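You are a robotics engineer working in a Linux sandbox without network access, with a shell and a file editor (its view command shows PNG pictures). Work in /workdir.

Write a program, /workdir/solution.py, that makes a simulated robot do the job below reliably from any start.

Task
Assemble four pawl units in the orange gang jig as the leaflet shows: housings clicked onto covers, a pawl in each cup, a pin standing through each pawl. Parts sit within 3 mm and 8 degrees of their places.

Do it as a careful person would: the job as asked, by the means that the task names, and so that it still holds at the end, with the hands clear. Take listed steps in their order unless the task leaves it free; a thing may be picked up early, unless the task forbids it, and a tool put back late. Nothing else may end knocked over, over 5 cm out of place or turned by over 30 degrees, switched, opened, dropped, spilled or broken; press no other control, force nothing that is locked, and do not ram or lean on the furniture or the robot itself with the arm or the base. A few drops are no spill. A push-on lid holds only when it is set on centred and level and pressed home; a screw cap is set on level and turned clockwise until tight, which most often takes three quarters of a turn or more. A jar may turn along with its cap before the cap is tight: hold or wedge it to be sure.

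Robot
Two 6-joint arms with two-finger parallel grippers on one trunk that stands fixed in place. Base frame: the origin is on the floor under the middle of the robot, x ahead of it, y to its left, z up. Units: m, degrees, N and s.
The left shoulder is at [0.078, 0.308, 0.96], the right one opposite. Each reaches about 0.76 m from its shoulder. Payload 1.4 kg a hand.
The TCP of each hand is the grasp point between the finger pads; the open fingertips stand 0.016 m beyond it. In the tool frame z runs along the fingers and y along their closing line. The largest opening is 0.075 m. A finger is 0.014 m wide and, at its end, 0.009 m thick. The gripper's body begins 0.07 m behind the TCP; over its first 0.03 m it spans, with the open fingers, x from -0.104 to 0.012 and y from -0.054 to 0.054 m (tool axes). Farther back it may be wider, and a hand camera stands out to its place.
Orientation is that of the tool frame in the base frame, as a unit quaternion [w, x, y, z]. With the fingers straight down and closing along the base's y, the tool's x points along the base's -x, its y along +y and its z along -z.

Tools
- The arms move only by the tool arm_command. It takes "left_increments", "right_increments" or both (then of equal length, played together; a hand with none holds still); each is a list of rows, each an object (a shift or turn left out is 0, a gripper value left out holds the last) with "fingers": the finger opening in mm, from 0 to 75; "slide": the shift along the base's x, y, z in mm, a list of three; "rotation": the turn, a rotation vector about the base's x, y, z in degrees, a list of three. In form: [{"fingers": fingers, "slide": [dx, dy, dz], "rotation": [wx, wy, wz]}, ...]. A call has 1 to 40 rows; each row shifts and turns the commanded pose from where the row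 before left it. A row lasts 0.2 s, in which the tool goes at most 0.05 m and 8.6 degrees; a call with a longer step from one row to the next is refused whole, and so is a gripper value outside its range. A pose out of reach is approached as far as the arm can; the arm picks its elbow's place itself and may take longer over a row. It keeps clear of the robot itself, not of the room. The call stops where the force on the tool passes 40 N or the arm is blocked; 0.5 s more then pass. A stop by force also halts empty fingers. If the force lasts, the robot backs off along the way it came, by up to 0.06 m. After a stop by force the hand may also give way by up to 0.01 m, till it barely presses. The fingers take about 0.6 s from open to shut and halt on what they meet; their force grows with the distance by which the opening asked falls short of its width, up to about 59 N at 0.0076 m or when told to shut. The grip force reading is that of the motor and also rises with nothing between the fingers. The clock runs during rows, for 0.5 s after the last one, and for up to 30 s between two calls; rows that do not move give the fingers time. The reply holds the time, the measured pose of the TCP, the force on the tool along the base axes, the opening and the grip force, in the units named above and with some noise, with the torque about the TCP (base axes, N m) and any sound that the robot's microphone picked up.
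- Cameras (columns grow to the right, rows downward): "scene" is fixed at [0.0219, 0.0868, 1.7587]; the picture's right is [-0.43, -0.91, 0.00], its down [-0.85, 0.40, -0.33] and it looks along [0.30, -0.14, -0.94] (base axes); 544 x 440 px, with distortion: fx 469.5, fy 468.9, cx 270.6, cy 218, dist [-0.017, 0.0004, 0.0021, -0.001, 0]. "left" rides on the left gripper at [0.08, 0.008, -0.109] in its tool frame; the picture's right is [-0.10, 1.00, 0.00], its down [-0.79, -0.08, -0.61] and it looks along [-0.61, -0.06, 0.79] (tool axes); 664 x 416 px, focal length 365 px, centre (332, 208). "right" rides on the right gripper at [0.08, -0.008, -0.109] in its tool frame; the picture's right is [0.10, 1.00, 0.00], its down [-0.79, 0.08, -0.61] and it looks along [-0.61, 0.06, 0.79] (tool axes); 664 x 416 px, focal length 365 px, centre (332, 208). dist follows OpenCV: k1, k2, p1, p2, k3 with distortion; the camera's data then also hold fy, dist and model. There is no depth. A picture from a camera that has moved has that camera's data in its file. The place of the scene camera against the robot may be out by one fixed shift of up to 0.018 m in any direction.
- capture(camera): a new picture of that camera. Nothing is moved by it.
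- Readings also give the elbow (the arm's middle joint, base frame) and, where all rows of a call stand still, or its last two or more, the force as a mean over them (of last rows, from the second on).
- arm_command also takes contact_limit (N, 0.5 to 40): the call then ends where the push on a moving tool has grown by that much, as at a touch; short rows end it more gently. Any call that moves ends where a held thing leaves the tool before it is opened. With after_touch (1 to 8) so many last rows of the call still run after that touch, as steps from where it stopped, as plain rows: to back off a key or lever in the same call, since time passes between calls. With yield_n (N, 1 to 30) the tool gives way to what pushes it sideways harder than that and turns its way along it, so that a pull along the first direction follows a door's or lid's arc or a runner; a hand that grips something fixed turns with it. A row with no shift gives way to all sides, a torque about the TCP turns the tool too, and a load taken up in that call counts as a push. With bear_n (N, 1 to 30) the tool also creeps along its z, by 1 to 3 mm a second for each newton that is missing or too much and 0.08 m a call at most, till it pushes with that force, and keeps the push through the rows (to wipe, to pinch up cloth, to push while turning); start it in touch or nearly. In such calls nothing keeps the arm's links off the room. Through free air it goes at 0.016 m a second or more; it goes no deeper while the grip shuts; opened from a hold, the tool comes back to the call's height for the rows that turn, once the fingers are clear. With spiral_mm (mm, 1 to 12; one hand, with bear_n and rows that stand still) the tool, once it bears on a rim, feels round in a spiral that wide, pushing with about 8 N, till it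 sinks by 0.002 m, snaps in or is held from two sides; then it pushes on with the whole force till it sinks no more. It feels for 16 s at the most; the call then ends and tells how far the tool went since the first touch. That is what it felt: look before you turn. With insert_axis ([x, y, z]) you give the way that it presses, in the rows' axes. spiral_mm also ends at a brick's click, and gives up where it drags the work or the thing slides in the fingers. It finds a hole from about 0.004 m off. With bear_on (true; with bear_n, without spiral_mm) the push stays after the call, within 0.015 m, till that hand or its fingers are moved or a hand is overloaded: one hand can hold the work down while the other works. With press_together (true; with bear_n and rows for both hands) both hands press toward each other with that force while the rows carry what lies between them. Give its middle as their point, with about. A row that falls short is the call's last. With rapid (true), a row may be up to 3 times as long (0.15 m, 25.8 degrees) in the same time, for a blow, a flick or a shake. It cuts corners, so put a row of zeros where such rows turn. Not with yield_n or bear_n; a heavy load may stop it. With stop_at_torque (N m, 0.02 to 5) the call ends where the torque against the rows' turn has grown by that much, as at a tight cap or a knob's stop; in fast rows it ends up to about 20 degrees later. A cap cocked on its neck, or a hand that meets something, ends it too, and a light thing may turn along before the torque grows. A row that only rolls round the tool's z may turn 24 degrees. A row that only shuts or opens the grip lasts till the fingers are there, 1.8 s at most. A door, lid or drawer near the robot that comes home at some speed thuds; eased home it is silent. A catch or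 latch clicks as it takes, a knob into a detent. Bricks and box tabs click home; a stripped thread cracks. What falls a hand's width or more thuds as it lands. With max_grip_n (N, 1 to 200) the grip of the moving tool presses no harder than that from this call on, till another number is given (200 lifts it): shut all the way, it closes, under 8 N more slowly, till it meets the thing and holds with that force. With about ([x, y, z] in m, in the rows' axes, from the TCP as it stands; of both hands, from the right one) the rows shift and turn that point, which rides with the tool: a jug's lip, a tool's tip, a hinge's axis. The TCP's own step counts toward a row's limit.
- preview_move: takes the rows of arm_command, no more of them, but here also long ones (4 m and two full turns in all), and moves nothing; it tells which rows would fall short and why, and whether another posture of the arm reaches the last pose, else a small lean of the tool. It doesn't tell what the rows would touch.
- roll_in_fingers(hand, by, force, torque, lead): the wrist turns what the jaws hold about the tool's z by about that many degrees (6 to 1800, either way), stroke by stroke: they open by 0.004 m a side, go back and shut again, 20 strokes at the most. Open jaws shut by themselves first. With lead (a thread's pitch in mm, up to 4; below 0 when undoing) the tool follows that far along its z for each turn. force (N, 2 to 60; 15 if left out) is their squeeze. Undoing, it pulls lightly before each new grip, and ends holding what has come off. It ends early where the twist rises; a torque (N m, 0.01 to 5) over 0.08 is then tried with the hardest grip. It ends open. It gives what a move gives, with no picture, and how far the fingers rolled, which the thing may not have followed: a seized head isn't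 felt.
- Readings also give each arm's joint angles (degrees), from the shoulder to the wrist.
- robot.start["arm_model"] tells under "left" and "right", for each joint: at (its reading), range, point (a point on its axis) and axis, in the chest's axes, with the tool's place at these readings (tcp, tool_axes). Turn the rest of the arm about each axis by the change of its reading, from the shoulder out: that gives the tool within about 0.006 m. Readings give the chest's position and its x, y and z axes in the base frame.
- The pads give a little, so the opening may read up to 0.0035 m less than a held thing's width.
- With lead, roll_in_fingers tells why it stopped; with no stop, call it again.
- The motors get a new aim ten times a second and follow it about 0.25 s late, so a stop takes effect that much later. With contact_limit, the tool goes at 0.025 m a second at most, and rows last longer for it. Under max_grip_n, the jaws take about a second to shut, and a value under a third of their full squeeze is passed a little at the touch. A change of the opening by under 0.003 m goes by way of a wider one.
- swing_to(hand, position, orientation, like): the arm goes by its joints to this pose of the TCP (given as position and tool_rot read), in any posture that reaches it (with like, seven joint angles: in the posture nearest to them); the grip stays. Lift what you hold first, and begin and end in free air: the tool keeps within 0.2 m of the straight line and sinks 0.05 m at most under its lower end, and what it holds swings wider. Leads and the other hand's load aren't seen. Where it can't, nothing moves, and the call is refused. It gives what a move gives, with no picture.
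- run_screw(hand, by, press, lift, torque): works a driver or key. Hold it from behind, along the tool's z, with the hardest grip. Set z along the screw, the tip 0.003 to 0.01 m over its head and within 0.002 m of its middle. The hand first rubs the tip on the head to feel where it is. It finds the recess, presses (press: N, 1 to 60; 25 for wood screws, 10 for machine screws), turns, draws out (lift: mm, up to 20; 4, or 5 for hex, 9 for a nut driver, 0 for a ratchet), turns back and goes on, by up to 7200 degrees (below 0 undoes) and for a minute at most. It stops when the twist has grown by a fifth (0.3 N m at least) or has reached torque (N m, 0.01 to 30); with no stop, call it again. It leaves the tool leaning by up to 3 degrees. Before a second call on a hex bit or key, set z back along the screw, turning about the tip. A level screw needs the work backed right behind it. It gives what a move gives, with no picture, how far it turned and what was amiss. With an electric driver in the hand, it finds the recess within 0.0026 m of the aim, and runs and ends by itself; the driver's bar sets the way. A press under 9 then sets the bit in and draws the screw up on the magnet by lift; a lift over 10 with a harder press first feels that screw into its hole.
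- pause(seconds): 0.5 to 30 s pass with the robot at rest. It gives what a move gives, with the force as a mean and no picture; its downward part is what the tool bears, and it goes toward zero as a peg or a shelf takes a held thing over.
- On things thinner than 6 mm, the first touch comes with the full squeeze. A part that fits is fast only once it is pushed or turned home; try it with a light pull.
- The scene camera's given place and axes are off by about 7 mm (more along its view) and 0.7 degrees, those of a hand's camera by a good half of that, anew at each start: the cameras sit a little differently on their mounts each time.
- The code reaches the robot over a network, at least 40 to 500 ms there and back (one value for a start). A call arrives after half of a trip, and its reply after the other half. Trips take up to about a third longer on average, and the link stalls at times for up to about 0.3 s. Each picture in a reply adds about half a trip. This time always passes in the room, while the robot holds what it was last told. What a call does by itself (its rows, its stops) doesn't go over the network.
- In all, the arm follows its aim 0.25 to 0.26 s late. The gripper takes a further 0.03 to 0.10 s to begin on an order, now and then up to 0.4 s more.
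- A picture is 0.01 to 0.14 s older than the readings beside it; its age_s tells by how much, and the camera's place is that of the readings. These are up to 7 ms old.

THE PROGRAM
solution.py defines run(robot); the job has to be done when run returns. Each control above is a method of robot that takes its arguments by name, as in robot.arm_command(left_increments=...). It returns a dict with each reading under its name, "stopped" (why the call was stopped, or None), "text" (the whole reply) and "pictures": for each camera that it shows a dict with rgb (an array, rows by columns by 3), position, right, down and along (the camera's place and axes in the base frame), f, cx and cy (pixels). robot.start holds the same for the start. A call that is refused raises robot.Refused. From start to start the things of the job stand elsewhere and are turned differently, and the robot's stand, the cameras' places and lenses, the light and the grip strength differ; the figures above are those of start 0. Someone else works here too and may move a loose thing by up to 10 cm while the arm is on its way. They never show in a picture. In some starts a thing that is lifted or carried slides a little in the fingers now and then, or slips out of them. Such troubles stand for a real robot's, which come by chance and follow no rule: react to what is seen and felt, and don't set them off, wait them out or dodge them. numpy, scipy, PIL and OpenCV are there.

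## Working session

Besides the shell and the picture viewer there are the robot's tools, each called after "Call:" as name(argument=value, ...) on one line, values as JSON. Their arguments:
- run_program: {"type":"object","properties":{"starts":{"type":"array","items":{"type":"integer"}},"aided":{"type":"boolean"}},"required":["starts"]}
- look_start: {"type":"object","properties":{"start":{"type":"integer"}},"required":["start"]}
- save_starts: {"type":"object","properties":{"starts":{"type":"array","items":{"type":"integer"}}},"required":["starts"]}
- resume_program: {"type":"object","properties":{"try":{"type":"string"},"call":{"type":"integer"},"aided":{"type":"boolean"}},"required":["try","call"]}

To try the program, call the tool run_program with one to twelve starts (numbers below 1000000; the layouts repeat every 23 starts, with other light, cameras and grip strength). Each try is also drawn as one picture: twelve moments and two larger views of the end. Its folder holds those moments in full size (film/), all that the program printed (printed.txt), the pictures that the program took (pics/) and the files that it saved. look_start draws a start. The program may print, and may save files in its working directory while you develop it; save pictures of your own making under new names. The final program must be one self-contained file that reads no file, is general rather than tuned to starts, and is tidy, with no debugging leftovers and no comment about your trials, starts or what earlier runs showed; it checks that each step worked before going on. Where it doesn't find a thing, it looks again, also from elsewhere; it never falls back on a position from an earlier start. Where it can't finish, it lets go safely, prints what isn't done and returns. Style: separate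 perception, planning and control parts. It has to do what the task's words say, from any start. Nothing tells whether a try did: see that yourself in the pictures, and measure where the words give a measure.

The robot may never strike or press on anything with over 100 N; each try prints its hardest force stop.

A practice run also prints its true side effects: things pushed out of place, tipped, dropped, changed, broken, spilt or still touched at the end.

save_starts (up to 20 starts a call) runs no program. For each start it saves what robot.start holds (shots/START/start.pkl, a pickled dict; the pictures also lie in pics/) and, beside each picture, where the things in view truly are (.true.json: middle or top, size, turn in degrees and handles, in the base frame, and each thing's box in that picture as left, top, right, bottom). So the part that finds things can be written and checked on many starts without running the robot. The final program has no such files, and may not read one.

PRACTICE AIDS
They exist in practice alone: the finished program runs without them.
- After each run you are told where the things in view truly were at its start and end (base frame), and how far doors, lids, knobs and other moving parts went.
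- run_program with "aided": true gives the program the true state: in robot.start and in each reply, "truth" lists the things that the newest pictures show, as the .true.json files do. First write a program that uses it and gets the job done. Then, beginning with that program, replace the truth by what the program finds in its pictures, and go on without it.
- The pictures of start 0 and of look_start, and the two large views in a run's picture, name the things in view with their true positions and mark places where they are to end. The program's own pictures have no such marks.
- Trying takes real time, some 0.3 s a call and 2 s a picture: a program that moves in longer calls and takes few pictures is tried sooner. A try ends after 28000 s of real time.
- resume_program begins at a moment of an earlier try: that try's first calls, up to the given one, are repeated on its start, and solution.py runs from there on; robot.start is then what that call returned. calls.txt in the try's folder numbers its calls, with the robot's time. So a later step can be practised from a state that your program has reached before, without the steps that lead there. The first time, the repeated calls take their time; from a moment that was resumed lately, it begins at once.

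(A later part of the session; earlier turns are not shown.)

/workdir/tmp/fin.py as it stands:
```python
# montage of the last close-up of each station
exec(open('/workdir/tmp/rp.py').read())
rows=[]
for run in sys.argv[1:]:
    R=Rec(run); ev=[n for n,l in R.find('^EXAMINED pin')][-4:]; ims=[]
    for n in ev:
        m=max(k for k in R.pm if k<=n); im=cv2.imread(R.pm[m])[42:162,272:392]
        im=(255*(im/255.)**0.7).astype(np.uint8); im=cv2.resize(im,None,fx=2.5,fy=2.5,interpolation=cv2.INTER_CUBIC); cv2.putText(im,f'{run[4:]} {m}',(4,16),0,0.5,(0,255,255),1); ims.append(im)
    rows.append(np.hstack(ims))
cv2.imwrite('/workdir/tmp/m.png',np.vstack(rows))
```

```bash
cd /workdir; for s in 105 106 107 108 109 111; do echo == $s; grep EXAMINED runs/043_start$s/log.txt | tail -8 | cut -c1-170; done; python3 tmp/fin.py 043_start105 043_start106 043_start107 043_start108 043_start109 043_start111
```

```text
== 105
[938 1702s] EXAMINED pin [ 0.3 -0.1 -0. ] yaw -0.4 tilt 0.8 [ 0.87 63.43] at [354. -60.] hyaw False shank True
[938 1702s] EXAMINED pawl [-0.   0.  -0.6] yaw 0.3 tilt 0.2 [  0.89 291.96] at [354. -60.] hyaw 0.3 shank False
[946 1727s] EXAMINED pin [ 0.1 -0.1  0.6] yaw -0.4 tilt 0.7 [ 0.88 55.79] at [353.  39.] hyaw False shank True
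[946 1727s] EXAMINED pawl [-0.1 -0.1 -0.6] yaw 0.8 tilt 0.2 [  0.9  293.43] at [353.  39.] hyaw 2.0 shank False
[953 1750s] EXAMINED pin [ 0.  -0.1 -0.4] yaw -0.2 tilt 0.7 [ 0.83 70.84] at [250. -62.] hyaw False shank True
[953 1750s] EXAMINED pawl [ 0.2 -0.2 -0.6] yaw -0.1 tilt 1.0 [  0.85 269.48] at [250. -62.] hyaw 0.5 shank False
[959 1769s] EXAMINED pin [-0.1 -0.1 -0.4] yaw -0.7 tilt 0.6 [ 0.83 68.01] at [250.  39.] hyaw False shank True
[959 1769s] EXAMINED pawl [-0.1 -0.1 -0.5] yaw -0.4 tilt 0.5 [  0.81 254.41] at [250.  39.] hyaw -0.9 shank False
== 106
[818 1757s] EXAMINED pin [-0.6 -0.3  0. ] yaw 0.0 tilt 1.9 [ 0.81 60.14] at [404. -14.] hyaw False shank True
[818 1757s] EXAMINED pawl [-0.4 -0.4 -0.6] yaw 0.8 tilt 0.6 [  0.9  278.22] at [404. -14.] hyaw 0.9 shank False
[824 1777s] EXAMINED pin [ 0.2 -0.1 -0.6] yaw -0.6 tilt 1.1 [ 0.94 60.12] at [404.  85.] hyaw False shank True
[824 1777s] EXAMINED pawl [ 0.1  0.1 -0.6] yaw 1.4 tilt 0.6 [  0.9  230.08] at [404.  85.] hyaw 3.0 shank False
[832 1805s] EXAMINED pin [-0.1  0.3  0.1] yaw -0.7 tilt 1.2 [ 0.88 75.36] at [301. -15.] hyaw False shank True
[832 1805s] EXAMINED pawl [ 0.   0.  -0.6] yaw 0.7 tilt 0.1 [  0.91 290.67] at [301. -15.] hyaw 1.0 shank False
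[838 1829s] EXAMINED pin [ 0.1  0.  -0.5] yaw -0.2 tilt 0.4 [ 0.86 64.18] at [300.  86.] hyaw False shank True
[838 1829s] EXAMINED pawl [ 0.  -0.  -0.5] yaw 0.0 tilt 0.8 [  0.9  271.09] at [301.  86.] hyaw 0.9 shank False
== 107
[868 1409s] EXAMINED pin [ 0.  -0.2 -0.1] yaw 0.4 tilt 0.4 [ 0.89 61.94] at [421.  53.] hyaw False shank True
[868 1409s] EXAMINED pawl [-0.   0.  -0.6] yaw -0.5 tilt 0.5 [  0.94 299.13] at [421.  53.] hyaw -0.8 shank False
[875 1430s] EXAMINED pin [-0.1 -0.2 -0.2] yaw -0.1 tilt 1.1 [ 0.86 60.6 ] at [419. 153.] hyaw False shank True
[875 1430s] EXAMINED pawl [ 0.   0.  -0.6] yaw -0.2 tilt 0.2 [  0.94 296.28] at [419. 153.] hyaw -0.4 shank False
[881 1451s] EXAMINED pin [-0.1  0.1  0.2] yaw -0.2 tilt 0.5 [ 0.89 69.71] at [317.  48.] hyaw False shank True
[881 1451s] EXAMINED pawl [ 0.   0.1 -0.5] yaw 0.6 tilt 0.5 [  0.91 289.81] at [317.  48.] hyaw 1.8 shank False
[888 1473s] EXAMINED pin [ 0.1 -0.1 -0. ] yaw 0.5 tilt 0.2 [ 0.9  56.11] at [314. 148.] hyaw False shank True
[888 1473s] EXAMINED pawl [ 0.  -0.5 -0.6] yaw 0.2 tilt 0.3 [  0.94 316.38] at [314. 148.] hyaw 0.7 shank False
== 108
[785 1367s] EXAMINED pin [-0.  -0.1 -0.5] yaw -0.8 tilt 0.4 [ 0.87 71.56] at [421. -74.] hyaw False shank True
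[785 1367s] EXAMINED pawl [ 0.2  0.1 -0.6] yaw -0.2 tilt 0.1 [  0.82 308.38] at [421. -74.] hyaw 0.2 shank False
[791 1385s] EXAMINED pin [-0.1 -0.   0.2] yaw 0.5 tilt 0.4 [ 0.87 61.38] at [423.  25.] hyaw False shank True
[791 1385s] EXAMINED pawl [ 0.3  0.  -0.6] yaw 1.0 tilt 0.2 [  0.89 309.78] at [423.  25.] hyaw 2.2 shank False
[797 1405s] EXAMINED pin [ 0.  -0.1 -0.6] yaw -0.7 tilt 0.6 [ 0.83 72.12] at [317. -72.] hyaw False shank True
[797 1405s] EXAMINED pawl [ 0.3 -0.2 -0.5] yaw 1.1 tilt 0.6 [  0.79 300.56] at [317. -72.] hyaw 2.2 shank False
[803 1423s] EXAMINED pin [ 0.1  0.3 -0.4] yaw -0.8 tilt 0.5 [ 0.81 68.78] at [320.  29.] hyaw False shank True
[803 1423s] EXAMINED pawl [-0.1  0.1 -0.3] yaw 0.9 tilt 0.7 [  0.72 289.58] at [320.  28.] hyaw 1.2 shank False
== 109
[1065 1885s] EXAMINED pin [ 0.4  0.2 -0.2] yaw -0.7 tilt 1.5 [ 0.86 44.96] at [407.  28.] hyaw False shank True
[1065 1885s] EXAMINED pawl [ 0.1  0.1 -0.4] yaw 0.1 tilt 1.0 [  0.89 256.91] at [407.  28.] hyaw -0.7 shank False
[1071 1905s] EXAMINED pin [-0.1  0.3 -0.2] yaw -0.3 tilt 1.0 [ 0.84 66.35] at [411. 129.] hyaw False shank True
[1071 1905s] EXAMINED pawl [-0.1 -0.1 -0.4] yaw -1.4 tilt 0.6 [  0.86 254.32] at [411. 128.] hyaw -1.6 shank False
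[1078 1928s] EXAMINED pin [-0.  -0.  -0.3] yaw 0.3 tilt 0.8 [ 0.87 59.68] at [303.  30.] hyaw False shank True
[1078 1928s] EXAMINED pawl [-0.1  0.1 -0.4] yaw 0.6 tilt 0.5 [  0.88 263.65] at [303.  30.] hyaw 0.8 shank False
[1084 1949s] EXAMINED pin [ 0.1 -0.   0.3] yaw -0.2 tilt 0.3 [ 0.83 68.12] at [305. 130.] hyaw False shank True
[1084 1949s] EXAMINED pawl [-0.  -0.  -0.5] yaw 0.8 tilt 0.5 [  0.88 260.59] at [305. 130.] hyaw 1.5 shank False
== 111
[1160 1814s] EXAMINED pin [-0.1 -0.1 -0.4] yaw 0.8 tilt 0.2 [ 0.9 52.1] at [417.  35.] hyaw False shank True
[1160 1814s] EXAMINED pawl [ 0.1  0.2 -0.5] yaw 5.2 tilt 0.4 [  0.93 292.53] at [417.  35.] hyaw -0.4 shank False
[1167 1834s] EXAMINED pin [-0.2 -0.4 -0.1] yaw 0.7 tilt 1.8 [ 0.89 65.26] at [417. 134.] hyaw False shank True
[1167 1834s] EXAMINED pawl [-0.  -0.6 -0.5] yaw 1.3 tilt 0.8 [  0.88 272.93] at [417. 134.] hyaw 2.9 shank False
[1173 1855s] EXAMINED pin [-0.   0.2  0.2] yaw 0.1 tilt 0.2 [ 0.88 69.25] at [312.  37.] hyaw False shank True
[1173 1855s] EXAMINED pawl [-0.1  0.3 -0.5] yaw 0.4 tilt 0.4 [  0.9  275.61] at [312.  37.] hyaw -0.0 shank False
[1180 1877s] EXAMINED pin [ 0.3  0.1 -0.2] yaw 0.1 tilt 0.9 [ 0.79 69.47] at [314. 136.] hyaw False shank True
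[1180 1877s] EXAMINED pawl [ 0.6 -0.1 -0.5] yaw 0.6 tilt 0.9 [  0.86 276.96] at [314. 136.] hyaw 2.1 shank False
```

View /workdir/tmp/m.png

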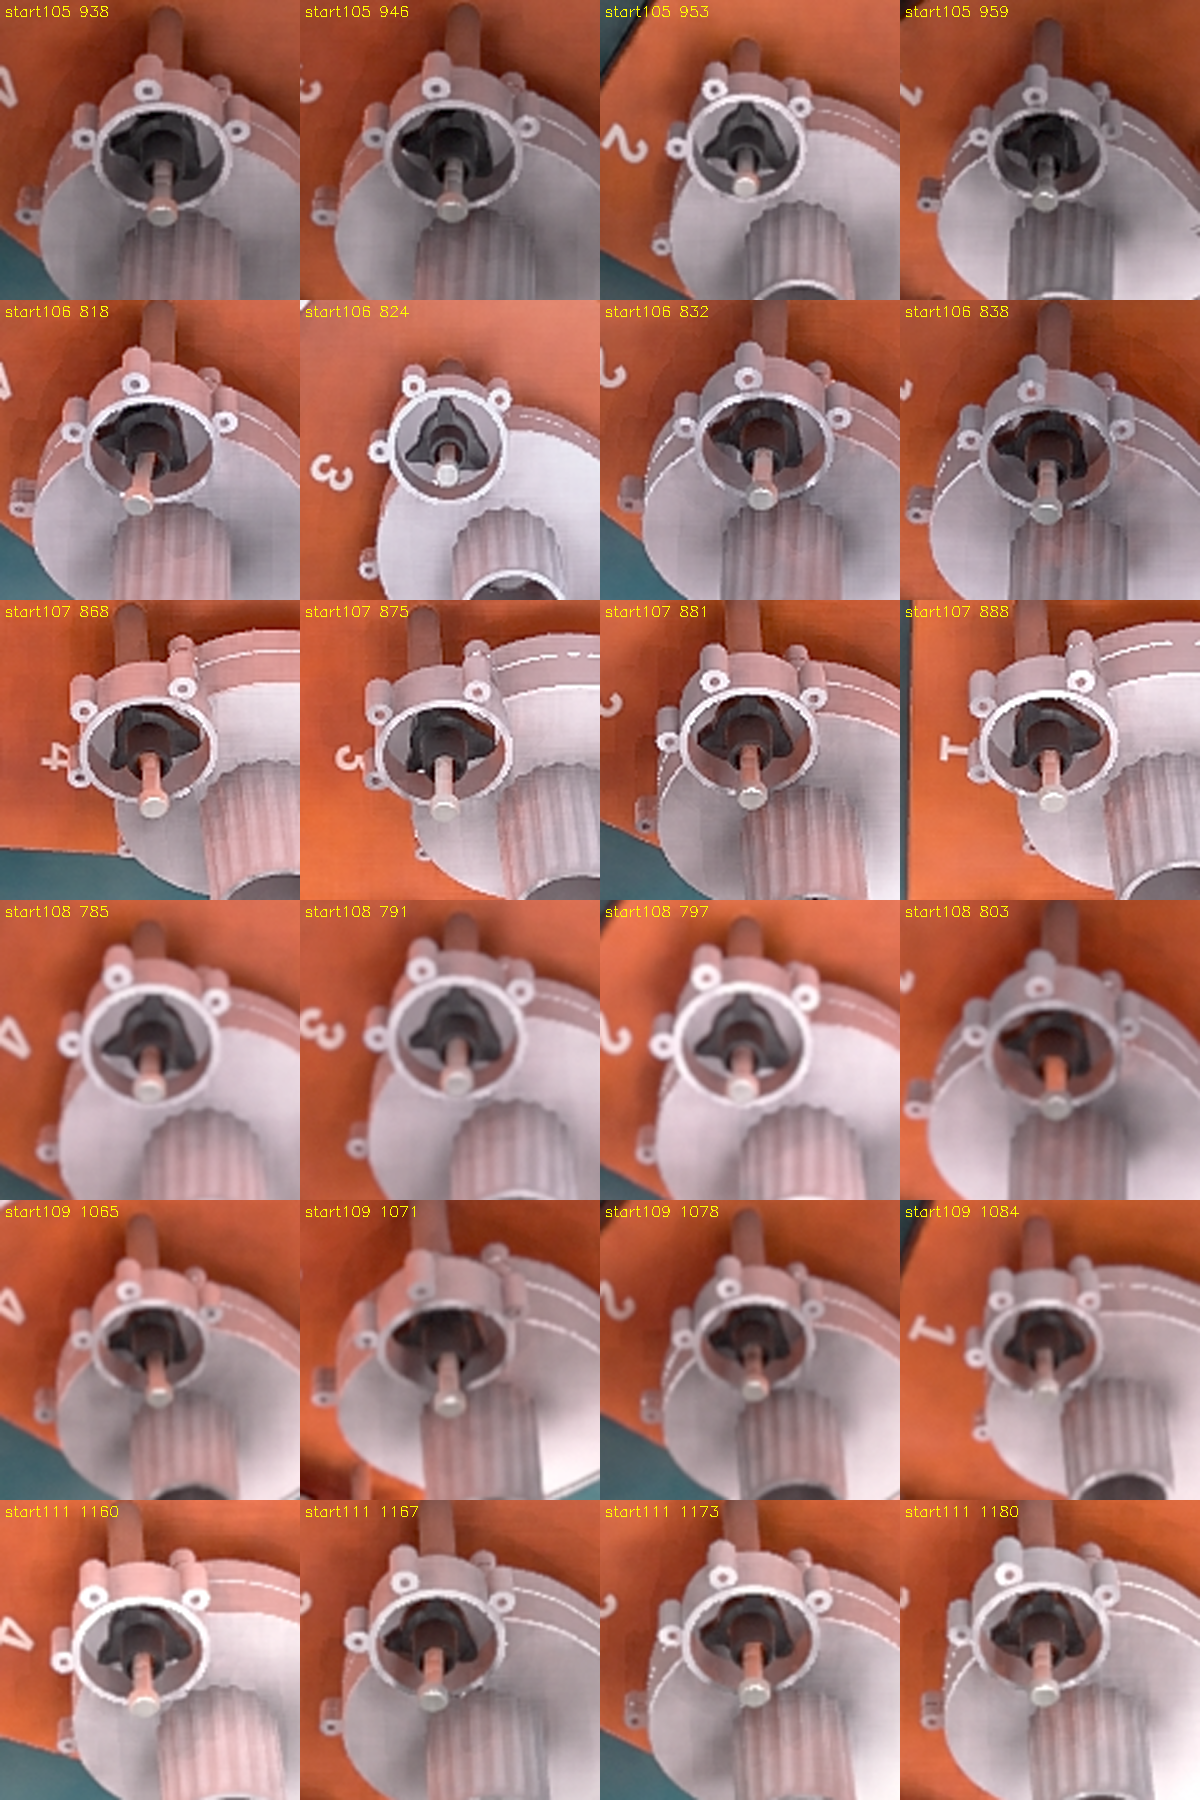

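```bash
cd /workdir; for s in 105 106 107 108 109 111; do echo == $s snaps $(grep -c "snap" runs/043_start$s/log.txt) $(grep PRESSED runs/043_start$s/log.txt | cut -c1-60 | tr '\n' ' '); grep -i "thud\|TROUBLE" runs/043_start$s/log.txt | cut -c1-200; done; cat src/a_head.py; cat src/f_small.py
```

```text
== 105 snaps 4 [160 373s] PRESSED True [186 423s] PRESSED True [211 471s] PRESSED True [239 525s] PRESSED True
== 106 snaps 4 [172 414s] PRESSED True [199 473s] PRESSED True [225 532s] PRESSED True [252 596s] PRESSED True
== 107 snaps 4 [213 398s] PRESSED True [238 449s] PRESSED True [264 501s] PRESSED True [291 548s] PRESSED True
[468 872s] TROUBLE a pawl is not where it was
== 108 snaps 4 [179 387s] PRESSED True [206 438s] PRESSED True [229 479s] PRESSED True [255 535s] PRESSED True
[58 143s] TROUBLE a cover is not where it was
== 109 snaps 4 [209 446s] PRESSED True [243 504s] PRESSED True [267 549s] PRESSED True [292 602s] PRESSED True
[139 296s] TROUBLE a cover is not where it was
[517 995s] TROUBLE a pawl does not sit well
== 111 snaps 4 [149 302s] PRESSED True [175 347s] PRESSED True [201 395s] PRESSED True [228 443s] PRESSED True
"""Assemble four pawl units in the orange gang jig.

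The file has five parts: geometry, models, perception, planning and control.
Lengths are in millimetres. Poses are 4x4 matrices in the world frame, which is the robot's base
frame lifted to the table top. A twist is (shift, rotation vector) in the axes of its pose.
"""
import collections
import copy
import functools
import itertools

import cv2
import numpy as np
from scipy import ndimage, signal
from scipy.sparse.csgraph import dijkstra
from scipy.spatial import ConvexHull
from scipy.spatial.transform import Rotation

DEG = np.pi / 180
AHEAD, LEFT, UP = np.eye(3)
SIDES = ("left", "right")


# ============================================================================
# Geometry
# ============================================================================

def skew(v):
    return np.array([[0, -v[2], v[1]], [v[2], 0, -v[0]], [-v[1], v[0], 0]], float)


def unit(vectors):
    vectors = np.asarray(vectors, float)
    return vectors / np.maximum(np.linalg.norm(vectors, axis=-1, keepdims=True), 1e-12)


def turn(axis, angles):
    """Rotation matrices about a unit axis, for one angle in radians or for many."""
    k, angles = skew(axis), np.asarray(angles, float)[..., None, None]
    return np.eye(3) + np.sin(angles) * k + (1 - np.cos(angles)) * (k @ k)


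def rot(vector):
    return turn(unit(vector), np.linalg.norm(vector))


def rotvec(frame):
    return Rotation.from_matrix(frame[..., :3, :3]).as_rotvec()


def orthogonal(matrix):
    u, _, vt = np.linalg.svd(matrix)
    return u @ vt


def angle_about(axis, u, v):
    """The turn about a unit axis that takes direction u to direction v."""
    return np.arctan2(np.cross(u, v) @ axis, np.sum(u * v, -1) - (u @ axis) * (v @ axis))


def even_leans(count, most):
    """Rotations that take the vertical to evenly spread directions, up to `most` degrees from it."""
    return turn(UP, 2.39996 * np.arange(count)) @ turn(LEFT, np.arccos(np.linspace(1, np.cos(most * DEG), count)))


def pose(position=(0, 0, 0), rotation=np.eye(3)):
    result = np.zeros(np.broadcast_shapes(np.shape(position)[:-1], np.shape(rotation)[:-2]) + (4, 4))
    result[..., :3, :3], result[..., :3, 3], result[..., 3, 3] = rotation, position, 1
    return result


def flat_pose(x, y, z, yaw=0.0):
    return pose((x, y, z), turn(UP, yaw * DEG))


def raised(frame, height):
    return pose(np.multiply.outer(height, UP)) @ frame


def inv(frame):
    back = np.swapaxes(frame[..., :3, :3], -1, -2)
    return pose(-(back @ frame[..., :3, 3:])[..., 0], back)


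def apply(frame, points):
    """Carries points through one pose, or through each of many."""
    moved = np.asarray(points, float) @ np.swapaxes(frame[..., :3, :3], -1, -2)
    return moved + (frame[:3, 3] if frame.ndim == 2 else frame[..., None, :3, 3])


def from_twist(twist):
    return pose(twist[:3], rot(twist[3:]))


def to_twist(frame):
    return np.r_[frame[:3, 3], rotvec(frame)]


def adjoint(frame):
    """Carries a twist from the axes of `frame` into its parent's axes."""
    r = frame[:3, :3]
    return np.block([[r, skew(frame[:3, 3]) @ r], [np.zeros((3, 3)), r]])


def apart(first, second):
    """Distance in millimetres and angle in degrees between two poses."""
    twist = to_twist(inv(first) @ second)
    return np.linalg.norm(twist[:3]), np.linalg.norm(twist[3:]) / DEG


def yaw_of(frame):
    return np.arctan2(frame[1, 0] - frame[0, 1], frame[0, 0] + frame[1, 1]) / DEG


def tilt_of(frame):
    return np.arccos(np.clip(frame[..., 2, 2], -1, 1)) / DEG


def spread(shift, angle):
    """Covariance of a twist from standard deviations in millimetres and degrees."""
    return np.diag(np.r_[np.broadcast_to(shift, 3), np.broadcast_to(angle, 3) * DEG] ** 2)


def grid(*axes):
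    """All combinations of the given values, one to a row."""
    return np.array(list(itertools.product(*axes)), float)




def dark_spots(scene, views, centre, reach):
    """Points around `centre` that look dark in every view that shows them, likeliest first."""
    points = np.stack(np.meshgrid(*(centre[k] + np.arange(-reach, reach, 2.0) for k in (0, 1)),
                                  centre[2] + np.arange(-6, 11, 4), indexing="ij"), -1)
    points = points.reshape(len(points), -1, 3)
    votes, count = 0, 0
    for view in views:
        pixels = view.project(points)
        seen = view.shows(pixels)
        votes = votes + seen * np.log(sample(cv2.GaussianBlur(view.material("grey"), (0, 0), 5), pixels) + 0.05)
        count = count + seen
    darkness = np.exp(votes / np.maximum(count, 1)) * (count >= 2)
    points, darkness = points[darkness > 0.45], darkness[darkness > 0.45]
    for body in scene.standing():
        local = apply(inv(body.pose), points)
        if body.kind in ("strip", "rack"):
            darkness[np.hypot(local[:, 0] - BOLT[0], np.abs(local[:, 1]) - BOLT[1]) < 5] = 0
        else:
            distances = body.shape.distance(local)
            darkness *= (distances > (5 if body.kind == "pawl" else 1)) * np.where(distances < 12, 0.6, 1)
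    while darkness.any():
        spot = points[darkness.argmax()]
        darkness[np.linalg.norm(points - spot, axis=1) < 9] = 0
        yield spot


def tangent_planes(view, spot):
    """Outward normals of the planes through the camera that touch the dark blob at a spot."""
    centre, radius = view.project(spot), 14 * view.focal / apply(inv(view.pose), spot)[2]
    rows, columns = np.indices(view.clear.shape)
    near = np.hypot(columns - centre[0], rows - centre[1]) < radius
    labels = ndimage.label(near & view.clear & (view.material("grey") > 0.5))[0]
    label = view.shows(centre) and labels[int(centre[1]), int(centre[0])]
    if not label:
        return np.zeros((0, 3))
    blob, directions = np.argwhere(labels == label)[:, ::-1], circle(0, 0, 1)
    touches = blob[(blob @ directions.T).argmax(0)] + 0.5 * directions
    normals = np.c_[directions, -((touches - view.centre) * directions).sum(1) / view.focal]
    return unit(normals[view.shows(touches + 2 * directions)]) @ view.pose[:3, :3].T


def pawl_poses(views, spot, count=18):
    """The distinct poses of a pawl whose silhouettes best fill the dark blobs at a spot."""
    planes = [tangent_planes(view, spot) for view in views]
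    if sum(len(normals) > 10 for normals in planes) < 2:
        return []
    normals = np.vstack(planes)
    levels = np.concatenate([own @ (view.pose[:3, 3] - spot) for own, view in zip(planes, views)])
    rotations = (even_leans(330, 180)[:, None] @ turn(UP, np.arange(0, 360, 10) * DEG)).reshape(-1, 3, 3)
    corners = shape_of("pawl").corners[ConvexHull(shape_of("pawl").corners).vertices]
    gaps = levels - functools.reduce(np.maximum, (rotations @ corner @ normals.T for corner in corners))
    rows, weights = np.c_[normals, np.ones(len(normals))], np.ones_like(gaps)
    for _ in range(3):
        normal_matrix = (weights @ (rows[:, :, None] * rows[:, None]).reshape(-1, 16)).reshape(-1, 4, 4)
        shifts = np.linalg.solve(normal_matrix + np.diag([0.01, 0.01, 0.01, 5]), ((weights * gaps) @ rows)[..., None])
        weights = 1 / (1 + (gaps - shifts[..., 0] @ rows.T) ** 2 / 0.5)
    merit, frames = weights.mean(1), []
    while len(frames) < count and merit.max() > 0.55:
        best = merit.argmax()
        frames.append(pose(spot + shifts[best, :3, 0], rotations[best]))
        merit[(rotations * rotations[best]).sum((1, 2)) > 1 + 2 * np.cos(30 * DEG)] = 0
    return frames


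def discover_pawls(scene, views, centre, reach):
    """Enters the unknown pawls that some close views show around a point."""
    if len(views) < 2:
        return []
    found = []
    for spot in itertools.islice(dark_spots(scene, views, centre, reach), 14):
        if len(scene.all("pawl")) >= len(STATIONS) or any(np.linalg.norm(p.middle - spot) < 11 for p in found):
            continue
        frames = sorted(pawl_poses(views, spot), key=lambda frame: scene.rest_gap("pawl", frame) > 3)
        rough = scene.adopt(views, [("pawl", frame, spread(1, 7)) for frame in frames[:7]], 0.45, 100)
        if rough:
            scene.forget(rough)
            on_bare_table = rough.pose[2, 3] < 3 and tilt_of(rough.pose) < 12
            pawl = scene.adopt(views, [("pawl", rough.pose @ flat_pose(0, 0, 0, spin), spread(0.8, 7))
                                       for spin in (0, 120, 240)], 0.55 if on_bare_table else 0.7, 100)
            if pawl and any(np.linalg.norm(p.middle - pawl.middle) < 6 for p in scene.all("pawl") if p is not pawl):
                scene.forget(pawl)
            elif pawl:
                settle_flat(scene, pawl)
                found.append(pawl)
    return found


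def discover_pins(scene, views):
    """Enters the unknown pins that some close views show standing in the rack."""
    for frame in scene.one("rack").pose @ pose(grid([0], SLOTS, [RACK_FLOOR])):
        if views and all(apart(pin.pose, frame)[0] > 10 for pin in scene.all("pin")):
            scene.adopt(views, [("pin", frame, spread(0.4, (1.5, 1.5, 0)))], 0.3, 40)


def shank_shows(views, seat):
    """Whether most views show a pale streak where the shank of a seated pin leaves its pawl."""
    contrasts, axis = [], apply(seat, np.outer(np.linspace(15, 19, 5), UP))
    for view in views:
        side = unit(np.cross(axis[0] - view.pose[:3, 3], UP))
        lines = axis + np.arange(-1.2, 1.21, 0.2)[:, None, None] * side
        left, middle, right = (sample(view.cue("orange", 0.6), view.project(lines + k * side)).mean(1)
                               for k in (-2.5, 0, 2.5))
        beside = np.maximum(left, right)
        contrasts.append(((middle - beside) / (middle + beside + 30)).max())
    return np.median(contrasts or [0]) > 0.16


def dropped_poses(kind, relative):
    """Groups of guesses, likelier first, at how a part has come to rest that was let go at a pose from its seat."""
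    x, y, yaw = *relative[:2, 3], yaw_of(relative)
    leans = [turn(UP, way * DEG) @ turn(LEFT, lean * DEG) @ turn(UP, (yaw - way) * DEG)
             for way, lean in grid(range(0, 360, 30), (16, 33))]
    if kind == "pawl":
        corners = shape_of(kind).corners
        return ([flat_pose(x / 2, y / 2, 0, yaw + spin) for spin in (0, -14, 14)],
                [flat_pose(0, 0, 0, yaw + spin) for spin in range(0, 360, 20)]
                + [pose(-2 * lean[:, 2] * (1, 1, 0) - (corners @ lean[2]).min() * UP, lean) for lean in leans])
    if kind == "pin":
        floor = SEATS["pawl"] - SEATS["pin"]
        return ([np.eye(4), flat_pose(x, y, floor)],
                [pose(floor * UP - 6 * lean[:, 2] * (1, 1, 0), lean) for lean in leans])
    return ([relative, np.eye(4)],
            [flat_pose(x, y, z, yaw + spin) for z, spin in grid((0, 6, 12, 20), (-12, 0, 12))])


def settle_flat(scene, body):
    """Takes a body that looks nearly level to be level, and one that is nearly on the table to be on it."""
    if tilt_of(body.pose) < 9:
        up = body.pose[2, :3]
        scene.belief.measure([body], np.eye(6)[3:5], np.cross(UP, up)[:2], np.full(2, DEG))
        if abs(body.pose[2, 3]) < 2:
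            scene.belief.measure([body], np.r_[up, 0, 0, 0][None], -body.pose[2:3, 3], [0.15])
```

```bash
cd /workdir; cat src/d_track.py
```

```text
# ============================================================================
# Perception
# ============================================================================

# Weights of red, green and blue; the least of their sums falls off toward the outside of each kind of edge.
CUES = {"white": [(0.1, 0.45, 0.45)], "orange": [(1, 0, 0)], "blue": [(0, 0, 1)], "dark": [(-0.2, -0.4, -0.4)],
        "grey": [(0.5, 0, -1), (-1, 0, 0.5)], "on orange": [(-1, 0, 0)], "any": [(0.33, 0.33, 0.33)],
        "neutral": [(1, 0, -1), (-1, 0, 1)], "pale": [(1, 0, 0), (0, 0, 1)],
        "finger": [(1, -0.7, -0.7), (-0.6, 0, 0.2)]}


class Values:
    """Estimated numbers."""

    def __init__(self, values):
        self.values = np.array(values, float)
        self.size = self.values.size

    def nudge(self, change):
        self.values = self.values + change.reshape(self.values.shape)


class Placed:
    """Something with an estimated pose."""

    size = 6

    def __init__(self, frame):
        self.pose = frame

    def nudge(self, change):
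        self.pose = self.pose @ from_twist(change)


class Body(Placed):
    """A thing of known shape. While a hand carries it, its pose is given in that camera's axes.

    A `loose` one may be moved by others, a `buried` one is out of sight, a `clicked` one was heard to
    snap home, and `misses` counts the latest pictures in a row that should have shown it and did not.
    """

    buried, clicked, misses = False, False, 0

    def __init__(self, kind, frame, carrier=None):
        super().__init__(frame)
        self.kind, self.shape, self.carrier, self.loose = kind, shape_of(kind), carrier, kind in PARTS

    @property
    def small(self):
        return self.shape.small

    @property
    def missable(self):
        """Whether a picture can tell that it is gone; a pin is too faint for that."""
        return self.loose and self.kind != "pin"

    @property
    def least_share(self):
        """How much of its outline a picture must bear out to show it."""
        return 0.4 if self.missable else 0.24

    @property
    def middle(self):
        return apply(self.pose, self.shape.middle)


class Belief:
    """One joint Gaussian over the errors of all that is estimated."""

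    def __init__(self):
        self.nodes, self.cov = [], np.zeros((0, 0))

    def span(self, *nodes):
        starts = dict(zip(self.nodes, np.cumsum([0] + [node.size for node in self.nodes])))
        return np.concatenate([starts[node] + np.arange(node.size) for node in nodes])

    def of(self, *nodes):
        span = self.span(*nodes)
        return self.cov[np.ix_(span, span)]

    def tie(self, node, noise, parents=()):
        """Makes a node's error the sum of noise and of its parents' errors, each through a matrix."""
        if node not in self.nodes:
            self.nodes.append(node)
            self.cov = np.pad(self.cov, (0, node.size))
        rows, own = np.zeros((node.size, len(self.cov))), self.span(node)
        for parent, matrix in parents:
            rows[:, self.span(parent)] += matrix
        cross = rows @ self.cov
        self.cov[own], self.cov[:, own] = cross, cross.T
        self.cov[np.ix_(own, own)] = cross @ rows.T + noise

    def loosen(self, node, noise):
        self.tie(node, noise, [(node, np.eye(node.size))])

    def fade(self, node, kept, deviations):
        """Forgets all but a share of what is known of each of a node's values."""
        node.values = node.values * kept.reshape(node.values.shape)
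        self.tie(node, np.diag(np.square(deviations) * (1 - kept ** 2)), [(node, np.diag(kept))])

    def drop(self, node):
        own = self.span(node)
        self.cov = np.delete(np.delete(self.cov, own, 0), own, 1)
        self.nodes.remove(node)

    def update(self, nodes, information, pull):
        """Takes in a measurement of some nodes, given in information form."""
        span = self.span(*nodes)
        gain = self.cov[:, span] @ np.linalg.inv(np.eye(len(span)) + information @ self.of(*nodes))
        self.cov = self.cov - gain @ information @ self.cov[span]
        self.cov = (self.cov + self.cov.T) / 2
        nudge_all(self.nodes, gain @ pull)

    def measure(self, nodes, rows, residuals, deviations):
        weighted = np.transpose(rows) / np.square(deviations)
        self.update(nodes, weighted @ rows, weighted @ residuals)


def nudge_all(nodes, change):
    for node, part in zip(nodes, np.split(change, np.cumsum([node.size for node in nodes]))):
        node.nudge(part)


def camera_pose(picture):
    return pose(1000 * np.asarray(picture["position"], float),
                orthogonal(np.c_[picture["right"], picture["down"], picture["along"]]))


def tool_pose(reply, side):
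    return pose(1000 * np.asarray(reply[side + "_position"], float),
                Rotation.from_quat(np.roll(reply[side + "_tool_rot"], -1)).as_matrix())


def joint_angles(reply, side):
    return np.delete(reply[side + "_joint angles"], 2) * DEG


class Rig:
    """Where a hand and its camera truly are, given what the motors read.

    Each link is off its motor by an offset, a sag under load, a share of the gear's play and a
    remainder that wanders as the arm moves. Every picture refines these, and also the `bloom`:
    by how many pixels this camera shows each kind of edge too far out and, last, by how many
    millimetres the fingers are wider open than they read.
    """

    PLAY = 0.145 * DEG
    WANDER = np.array([0.08, 0.1, 0.1, 0.15, 0.15, 0.15]) * DEG

    def __init__(self, belief, start, side):
        self.belief, self.side, self.chain = belief, side, Chain(start, side)
        self.outward = np.sign(self.chain.points[0, 1])
        self.mount = inv(tool_pose(start, side)) @ camera_pose(start["pictures"][side])
        self.hand = Body("hand", inv(self.mount), side)
        self.errors = Values([np.zeros(6), np.zeros(6), (1, 0, 0, 0, 0.7, 0.7), np.zeros(6)])
        self.table, self.bloom = Values([740.0]), Values(np.zeros(len(CUES) + 1))
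        self.angles, self.play = joint_angles(start, side), np.zeros(6)
        self.joints = self.chain.fitted(tool_pose(start, side), self.angles)
        self.held, self.grasp, self.sureness, self.sightings = None, None, 0.0, []
        deviations = np.r_[np.full(6, 2 * DEG), np.full(6, 0.3 * DEG), np.full(6, 0.3), self.WANDER]
        belief.tie(self.errors, np.diag(deviations ** 2))
        belief.tie(self.table, np.diag([12.0 ** 2]))
        belief.tie(self.bloom, 0.35 ** 2 * np.eye(self.bloom.size))
        lever = adjoint(self.mount)
        belief.tie(self.hand, lever @ spread(4.5, 0.4) @ lever.T)
        self.open_to(1000 * start[side + "_width"])

    def open_to(self, width):
        self.width, self.hand.shape = width, shape_of("hand").opened(width)

    def read(self, reply):
        self.angles = joint_angles(reply, self.side)
        self.follow(tool_pose(reply, self.side))
        self.open_to(1000 * reply[self.side + "_width"])

    def follow(self, read_tool):
        joints = self.chain.fitted(read_tool, self.angles)
        travel = np.abs(joints - self.joints) / DEG
        self.joints, self.play = joints, self.play_at(joints)
        self.unsettle(np.exp(-travel / 3 - np.linalg.norm(travel) / 40))

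    def unsettle(self, kept):
        """Forgets all but a share of what is known of the wandering remainder."""
        self.belief.fade(self.errors, np.r_[np.ones(18), np.broadcast_to(kept, 6)], np.tile(self.WANDER, 4))

    def play_at(self, joints):
        return np.clip(self.play - (joints - self.joints), -self.PLAY, self.PLAY)

    def causes(self, joints):
        return np.array([np.ones(6), self.chain.loads(joints), self.play_at(joints), np.ones(6)])

    def links(self, joints):
        return joints + (self.errors.values * self.causes(joints)).sum(0)

    def tool(self, joints=None):
        return raised(self.chain.forward(self.links(self.joints if joints is None else joints)),
                      -self.table.values[0])

    def camera(self):
        return self.tool() @ inv(self.hand.pose)

    def camera_parents(self):
        """How the camera's pose hangs on what is estimated."""
        links = self.links(self.joints)
        points, axes = self.chain.screws(links)
        to_camera = adjoint(self.hand.pose @ inv(self.chain.forward(links)))
        by_link = to_camera @ np.c_[np.cross(points, axes), axes].T
        return [(self.errors, np.hstack([by_link * cause for cause in self.causes(self.joints)])),
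                (self.table, -to_camera[:, 2:3]), (self.hand, -adjoint(self.hand.pose))]

    def rough_postures(self, tools):
        """What the motors would read with the hand at many poses, to within a degree."""
        return self.chain.inverse(raised(tools, self.table.values[0])) + self.joints - self.links(self.joints)

    def rough_tools(self, postures):
        return raised(self.chain.forward(postures - self.joints + self.links(self.joints)), -self.table.values[0])

    def within_limits(self, tools):
        """Poses near the given ones that keep the joints off their limits; not a number beyond the arm's length."""
        low, high = self.chain.limits
        return self.rough_tools(np.clip(self.rough_postures(tools), low + 2.5 * DEG, high - 2.5 * DEG))

    def posture(self, tool):
        """What the motors will read once the hand has gone from here to this pose."""
        links, joints = self.chain.posture(raised(tool, self.table.values[0])), self.joints
        for _ in range(12):
            joints = joints + links - self.links(joints)
        return joints


def sample(image, pixels):
    pixels = np.asarray(pixels, np.float32)
    return cv2.remap(image, pixels[..., 0], pixels[..., 1], cv2.INTER_LINEAR, borderMode=cv2.BORDER_REPLICATE)


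def ramp(values, low, high):
    return np.clip((values - low) / (high - low), 0, 1)


def surroundings(image):
    """An image with its small dark spots filled in."""
    return cv2.morphologyEx(image, cv2.MORPH_CLOSE, np.ones((55, 55), np.uint8))


class View(Placed):
    """One picture of a hand's camera, with that camera's estimated pose."""

    def __init__(self, picture, rig):
        super().__init__(rig.camera())
        self.rig, self.rgb = rig, np.asarray(picture["rgb"], np.float32)
        self.focal = float(picture["f"])
        self.centre = np.array([picture["cx"], picture["cy"]], float) - 0.5
        self.limit = np.array([self.rgb.shape[1] - 1, 0.76 * self.rgb.shape[0]])
        self.clear = np.ones(self.rgb.shape[:2], bool)
        self.images, self.scores = {}, {}

    def pixels(self, points):
        """Projects points that are given in the camera's axes."""
        return points[..., :2] / np.maximum(points[..., 2:], 1) * self.focal + self.centre

    def project(self, points):
        return self.pixels(apply(inv(self.pose), points))

    def inside(self, pixels, margin=0):
        """Whether pixels lie in the part of the picture that the palm leaves free."""
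        return np.all((pixels >= margin) & (pixels <= self.limit - margin), axis=-1)

    def shows(self, pixels):
        column, row = np.moveaxis(np.clip(pixels, 0, self.limit).astype(int), -1, 0)
        return self.inside(pixels, 2) & self.clear[row, column]

    def to_camera(self, body):
        return body.pose if body.carrier else inv(self.pose) @ body.pose

    def mask_out(self, bodies):
        """Leaves out the pixels that some bodies cover."""
        covered = np.zeros(self.rgb.shape[:2], np.uint8)
        for body in bodies:
            for corners in body.shape.lumps():
                outline = np.clip(self.pixels(apply(self.to_camera(body), corners)), -3000, 3000)
                cv2.fillConvexPoly(covered, cv2.convexHull(np.round(outline).astype(np.int32)), 1)
        self.clear = self.clear & (cv2.dilate(covered, np.ones((9, 9), np.uint8)) == 0)

    def cue(self, name, blur=0):
        """A grey picture in which the named material is brighter than what lies around it."""
        if (name, blur) not in self.images:
            self.images[name, blur] = cv2.GaussianBlur(self.cue(name), (0, 0), blur) if blur \
                else np.min([self.rgb @ weights for weights in np.float32(CUES[name])], axis=0)
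        return self.images[name, blur]

    def material(self, name):
        """A picture that steps up by about one where the named material begins."""
        if (name, "material") not in self.images:
            colours = cv2.GaussianBlur(self.rgb, (0, 0), 0.7) + 4
            red, green, blue = np.moveaxis(colours, -1, 0)
            if name == "orange":
                image = ramp(red / green, 1.25, 1.5) * ramp(red, 35, 60)
            elif name == "white":
                image = np.log(np.maximum(colours.min(-1), 50))
            elif name == "blue":
                table = (green > 1.2 * red) & (blue > 0.95 * green) & (blue < 1.4 * green) & (green > 40)
                cast = np.median((blue / green)[table]) if table.any() else 1.15
                image = ramp(blue / green / cast, 1.08, 1.22) * ramp(blue, 45, 70)
            else:
                tint = np.clip(np.maximum(blue - 0.75 * red, red - 1.2 * blue), 0, 120)
                teal = np.log(green / red)
                teal -= np.median(teal[~self.clear])
                table = surroundings(teal)
                image = np.maximum(ramp(tint / (surroundings(tint) + 1), 0.36, 0.22),
                                   ramp(table, 0.08, 0.14) * ramp(teal / np.maximum(table, 0.1), 0.45, 0.25))
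                image *= ramp(red / blue, 1.9, 1.6) * ramp(blue, 150, 115)
            self.images[name, "material"] = image.astype(np.float32)
        return self.images[name, "material"]


def first_met(view, points, bodies, beyond=False):
    """The number of the first body on the sight line to each point (in the camera's axes), or past it; else -1."""
    rays, met = unit(points), np.full(len(points), -1)
    far = np.linalg.norm(points, axis=1) + 500 * beyond
    for number, body in enumerate(bodies):
        frame = view.to_camera(body)
        middle, back = apply(frame, body.shape.middle), inv(frame)
        near = np.nonzero(middle @ middle - (rays @ middle) ** 2 < body.shape.radius ** 2)[0]
        if len(near):
            distances = body.shape.meets(back[:3, 3], rays[near] @ back[:3, :3].T, far[near])
            met[near[distances < far[near]]], far[near] = number, distances
    return met


class Edges:
    """The edge samples of one body that a view shows, about one to three pixels."""

    def __init__(self, view, body, others):
        self.view, self.body = view, body
        shape, frame = body.shape, view.to_camera(body)
        back = frame[:3, :3].T
        points, first, second = apply(frame, shape.points), shape.first @ back, shape.second @ back
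        facing_first, facing_second = (first * points).sum(1) < 0, (second * points).sum(1) < 0
        across = np.cross(unit(points), shape.tangents @ back)
        extent = np.linalg.norm(across, axis=1) * shape.length * view.focal / np.maximum(points[:, 2], 1)
        usable = np.where(shape.rim, facing_second, facing_first != facing_second)
        usable &= (points[:, 2] > 15) & view.inside(view.pixels(points), 4)
        index = np.nonzero(usable)[0]
        index = index[np.diff(np.r_[0, np.cumsum(extent[index])] // (1.5 if body.small else 3)) > 0]
        points, rim, across = points[index], shape.rim[index, None], unit(across[index])
        flank = np.where(rim, shape.first[index] * (1, 1, 0) @ back, first[index] + second[index])
        across *= np.sign((across * flank).sum(1))[:, None]
        lift = 1.3 * shape.voxel
        outer = points + lift * np.where(rim, unit(flank) / 2 + second[index], across)
        keep = first_met(view, outer - lift / 2 * unit(points), [body]) < 0
        keep[keep] = first_met(view, outer[keep] - 1.5 * unit(points[keep]), others) < 0
        if shape.shade:
            beside, outline = points + np.maximum(1.5 * lift, 0.004 * points[:, 2:]) * across, keep & ~rim[:, 0]
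            unlike = np.array([other.shape.shade != shape.shade for other in (body, *others)] + [True])
            keep[outline] = unlike[first_met(view, beside[outline], (body, *others), beyond=True)]
        if keep.any() and not body.carrier:
            keep[keep] = view.shows(view.pixels(points[keep]))
        self.index, self.across = index[keep], across[keep] @ back.T
        self.extent = np.maximum(extent[self.index], 1.5 if body.small else 3)
        self.cues = shape.cues[self.index]
        self.project()

    def project(self):
        """Projects the samples anew; `rows` gives their shift in pixels per twist of the body and bloom."""
        view, shape, frame = self.view, self.body.shape, self.view.to_camera(self.body)
        rotation = frame[:3, :3]
        local = shape.points[self.index]
        points = apply(frame, local)
        self.pixels, self.depth = view.pixels(points), points[:, 2]
        along = view.pixels(points + 0.1 * shape.tangents[self.index] @ rotation.T) - self.pixels
        outward = view.pixels(points + 0.1 * self.across @ rotation.T) - self.pixels
        normals = unit(along[:, ::-1] * (1, -1))
        self.normals = normals * np.where((normals * outward).sum(1) < 0, -1, 1)[:, None]
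        scaled = self.normals * view.focal / points[:, 2:]
        by_point = np.c_[scaled, -(scaled * points[:, :2]).sum(1) / self.depth] @ rotation
        self.rows = np.c_[by_point, np.cross(local, by_point), self.cues[:, None] == np.array(list(CUES)),
                          (self.cues == "finger") * np.sign(local[:, 1]) * by_point[:, 1] / 2]
        self.pixels += (self.rows[:, 6:] @ view.rig.bloom.values)[:, None] * self.normals

    def greys(self, pixels, blur=0):
        """Each sample's cue at a row of pixels."""
        greys = np.zeros(pixels.shape[:2], np.float32)
        for cue in set(self.cues):
            greys[self.cues == cue] = sample(self.view.cue(cue, blur), pixels[self.cues == cue])
        return greys

    def slide(self, deviation):
        """Offsets along the normals after the one shift of the whole outline that suits the picture best."""
        steps = np.linspace(-3, 3, 2 * int(min(2 * deviation, 16)) + 1) * deviation
        shifts = grid(steps, steps)
        gain = np.median(self.depth) / self.depth
        blur = 1 if deviation < 10 else 2
        pixels = self.pixels[:, None] + gain[:, None, None] * shifts
        inner, outer = (self.greys(pixels + k * blur * self.normals[:, None], blur) for k in (-1.5, 1.5))
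        step = np.clip(8 * (inner - outer) / (np.abs(inner) + np.abs(outer) + 50), -1, 1)
        step[self.cues == "any"] = np.abs(step[self.cues == "any"]) / 2
        merit = self.extent @ step / self.extent.sum() - 0.012 * (shifts ** 2).sum(1) / deviation ** 2
        return gain * (self.normals @ shifts[merit.argmax()]), np.full(len(gain), ramp(merit.max(), 0.1, 0.5))

    def search(self, reach):
        """Offset in pixels along the normal, and strength, of the likeliest edge at each sample."""
        reach = np.broadcast_to(reach, len(self.index))[:, None]
        half = int(2 * reach.max()) + 6
        offsets = np.arange(-half, half + 1) * 0.5
        line = self.pixels[:, None] + offsets[:, None] * self.normals[:, None]
        sideways = (self.normals[:, ::-1] * (1, -1) * np.minimum(self.extent / 3, 1.5)[:, None])[:, None]
        profile = sum(self.greys(line + k * sideways) for k in (-1, 0, 1)) / 3
        slope = -2 * ndimage.gaussian_filter1d(profile, 1.2, axis=1, order=1)
        slope[self.cues == "any"] = np.abs(slope[self.cues == "any"])
        contrast = slope / (np.abs(ndimage.gaussian_filter1d(profile, 3, axis=1)) + 25)
        peak = (slope >= np.roll(slope, 1, 1)) & (slope > np.roll(slope, -1, 1)) & (np.abs(offsets) <= reach)
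        merit = (peak & self.view.inside(line, 1)) * np.sqrt(np.clip(contrast, 0, 0.4)) \
            * np.exp(-(offsets / reach) ** 2)
        rows, best = np.arange(len(line)), np.clip(merit.argmax(1), 1, 2 * half - 1)
        before, at, after = (slope[rows, best + k] for k in (-1, 0, 1))
        fine = np.clip((before - after) / np.minimum(before - 2 * at + after, -1e-6) / 2, -1, 1)
        return offsets[best] + fine / 2, ramp(contrast[rows, best], 0.025, 0.095) * (merit[rows, best] > 0)

    def agreement(self):
        """The length of edge, in pixels, that the picture bears out, and the length that it should."""
        offsets, strength = self.search(2.0)
        return np.array([np.minimum(1, 2 * strength) * np.exp(-(offsets / 1.2) ** 2) @ self.extent,
                         self.extent.sum()])


class Fit:
    """Trial poses for views and bodies, under which the bodies' edges lie on the pictures'.

    `shares` tells for each body how much of its visible edge was found, `lengths` how long that edge is.
    """

    REACHES = (9, 7, 5, 3.5, 2.5, 2, 2)

    def __init__(self, scene, views, bodies, first_guess=()):
        self.belief = scene.belief
        self.nodes = [*views, *bodies, *dict.fromkeys(view.rig.bloom for view in views)]
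        self.prior = self.belief.of(*self.nodes)
        self.state = np.r_[first_guess, np.zeros(len(self.prior) - len(first_guess))]
        self.information, self.pull = np.zeros_like(self.prior), np.zeros(len(self.prior))
        saved, edges = [dict(vars(node)) for node in self.nodes], []
        nudge_all(self.nodes, self.state)
        for step, reach in enumerate(self.REACHES):
            if step in (0, 3):
                edges = [Edges(view, body, scene.others(view, body)) for view in views for body in bodies]
                edges = [edge for edge in edges if len(edge.index) >= 6]
            self._solve([self._measure(edge, reach, slide=step == 0) for edge in edges], reach)
            self._restore(saved)
            nudge_all(self.nodes, self.state)
            for edge in edges:
                edge.project()
        totals = {body: sum((e.agreement() for e in edges if e.body is body), np.zeros(2)) for body in bodies}
        self.lengths = {body: length for body, (_, length) in totals.items()}
        self.shares = {body: found / max(length, 1) for body, (found, length) in totals.items()}
        self.poses = {body: body.pose for body in bodies}
        self._restore(saved)

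    def _restore(self, saved):
        for node, fields in zip(self.nodes, saved):
            vars(node).update(fields)

    def _measure(self, edges, reach, slide):
        starts = dict(zip(self.nodes, np.cumsum([0] + [node.size for node in self.nodes])))
        bloom = edges.view.rig.bloom
        link = np.zeros((6 + bloom.size, len(self.state)))
        link[:6, starts[edges.body] + np.arange(6)] = np.eye(6)
        link[6:, starts[bloom] + np.arange(bloom.size)] = np.eye(bloom.size)
        if not edges.body.carrier:
            link[:6, starts[edges.view] + np.arange(6)] = -adjoint(inv(edges.view.to_camera(edges.body)))
        deviations = np.sqrt(np.abs((edges.rows @ (link @ self.prior @ link.T) * edges.rows).sum(1)))
        typical = np.percentile(deviations, 70)
        offsets, strength = edges.slide(min(typical, 20)) if slide and typical > 2 \
            else edges.search(np.clip(3 * deviations, 2.5, max(reach, 2.5)))
        weights = strength * edges.extent / 3 / max(1.0, edges.extent.sum() / 600) ** 0.5
        pixel = np.median(edges.depth) / edges.view.focal
        slop = np.diag(np.r_[[pixel] * 3, [pixel / edges.body.shape.radius] * 3, np.ones(bloom.size)] ** 2) / 16
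        return link, edges.rows, offsets + edges.rows @ link @ self.state, weights, slop, slide and typical > 2

    def _solve(self, measurements, reach):
        """Robust least squares; `slop` keeps any one outline from counting as exact."""
        for scale in reach * np.array([0.6, 0.4, 0.3, 0.25]):
            self.information, self.pull = np.zeros_like(self.prior), np.zeros(len(self.prior))
            for link, rows, offsets, weights, slop, slid in measurements:
                misfit = (offsets - rows @ link @ self.state) / scale * (not slid)
                weighted = rows.T * (weights / (1 + misfit ** 2) ** 2 / max(0.5, reach / 4) ** 2)
                soft = link.T @ np.linalg.inv(np.eye(len(link)) + weighted @ rows @ slop * (100 if slid else 1))
                self.information += soft @ weighted @ rows @ link
                self.pull += soft @ weighted @ offsets
            self.state = self.prior @ np.linalg.solve(np.eye(len(self.state)) + self.information @ self.prior,
                                                      self.pull)

    def commit(self):
        self.belief.update(self.nodes, self.information, self.pull)
```

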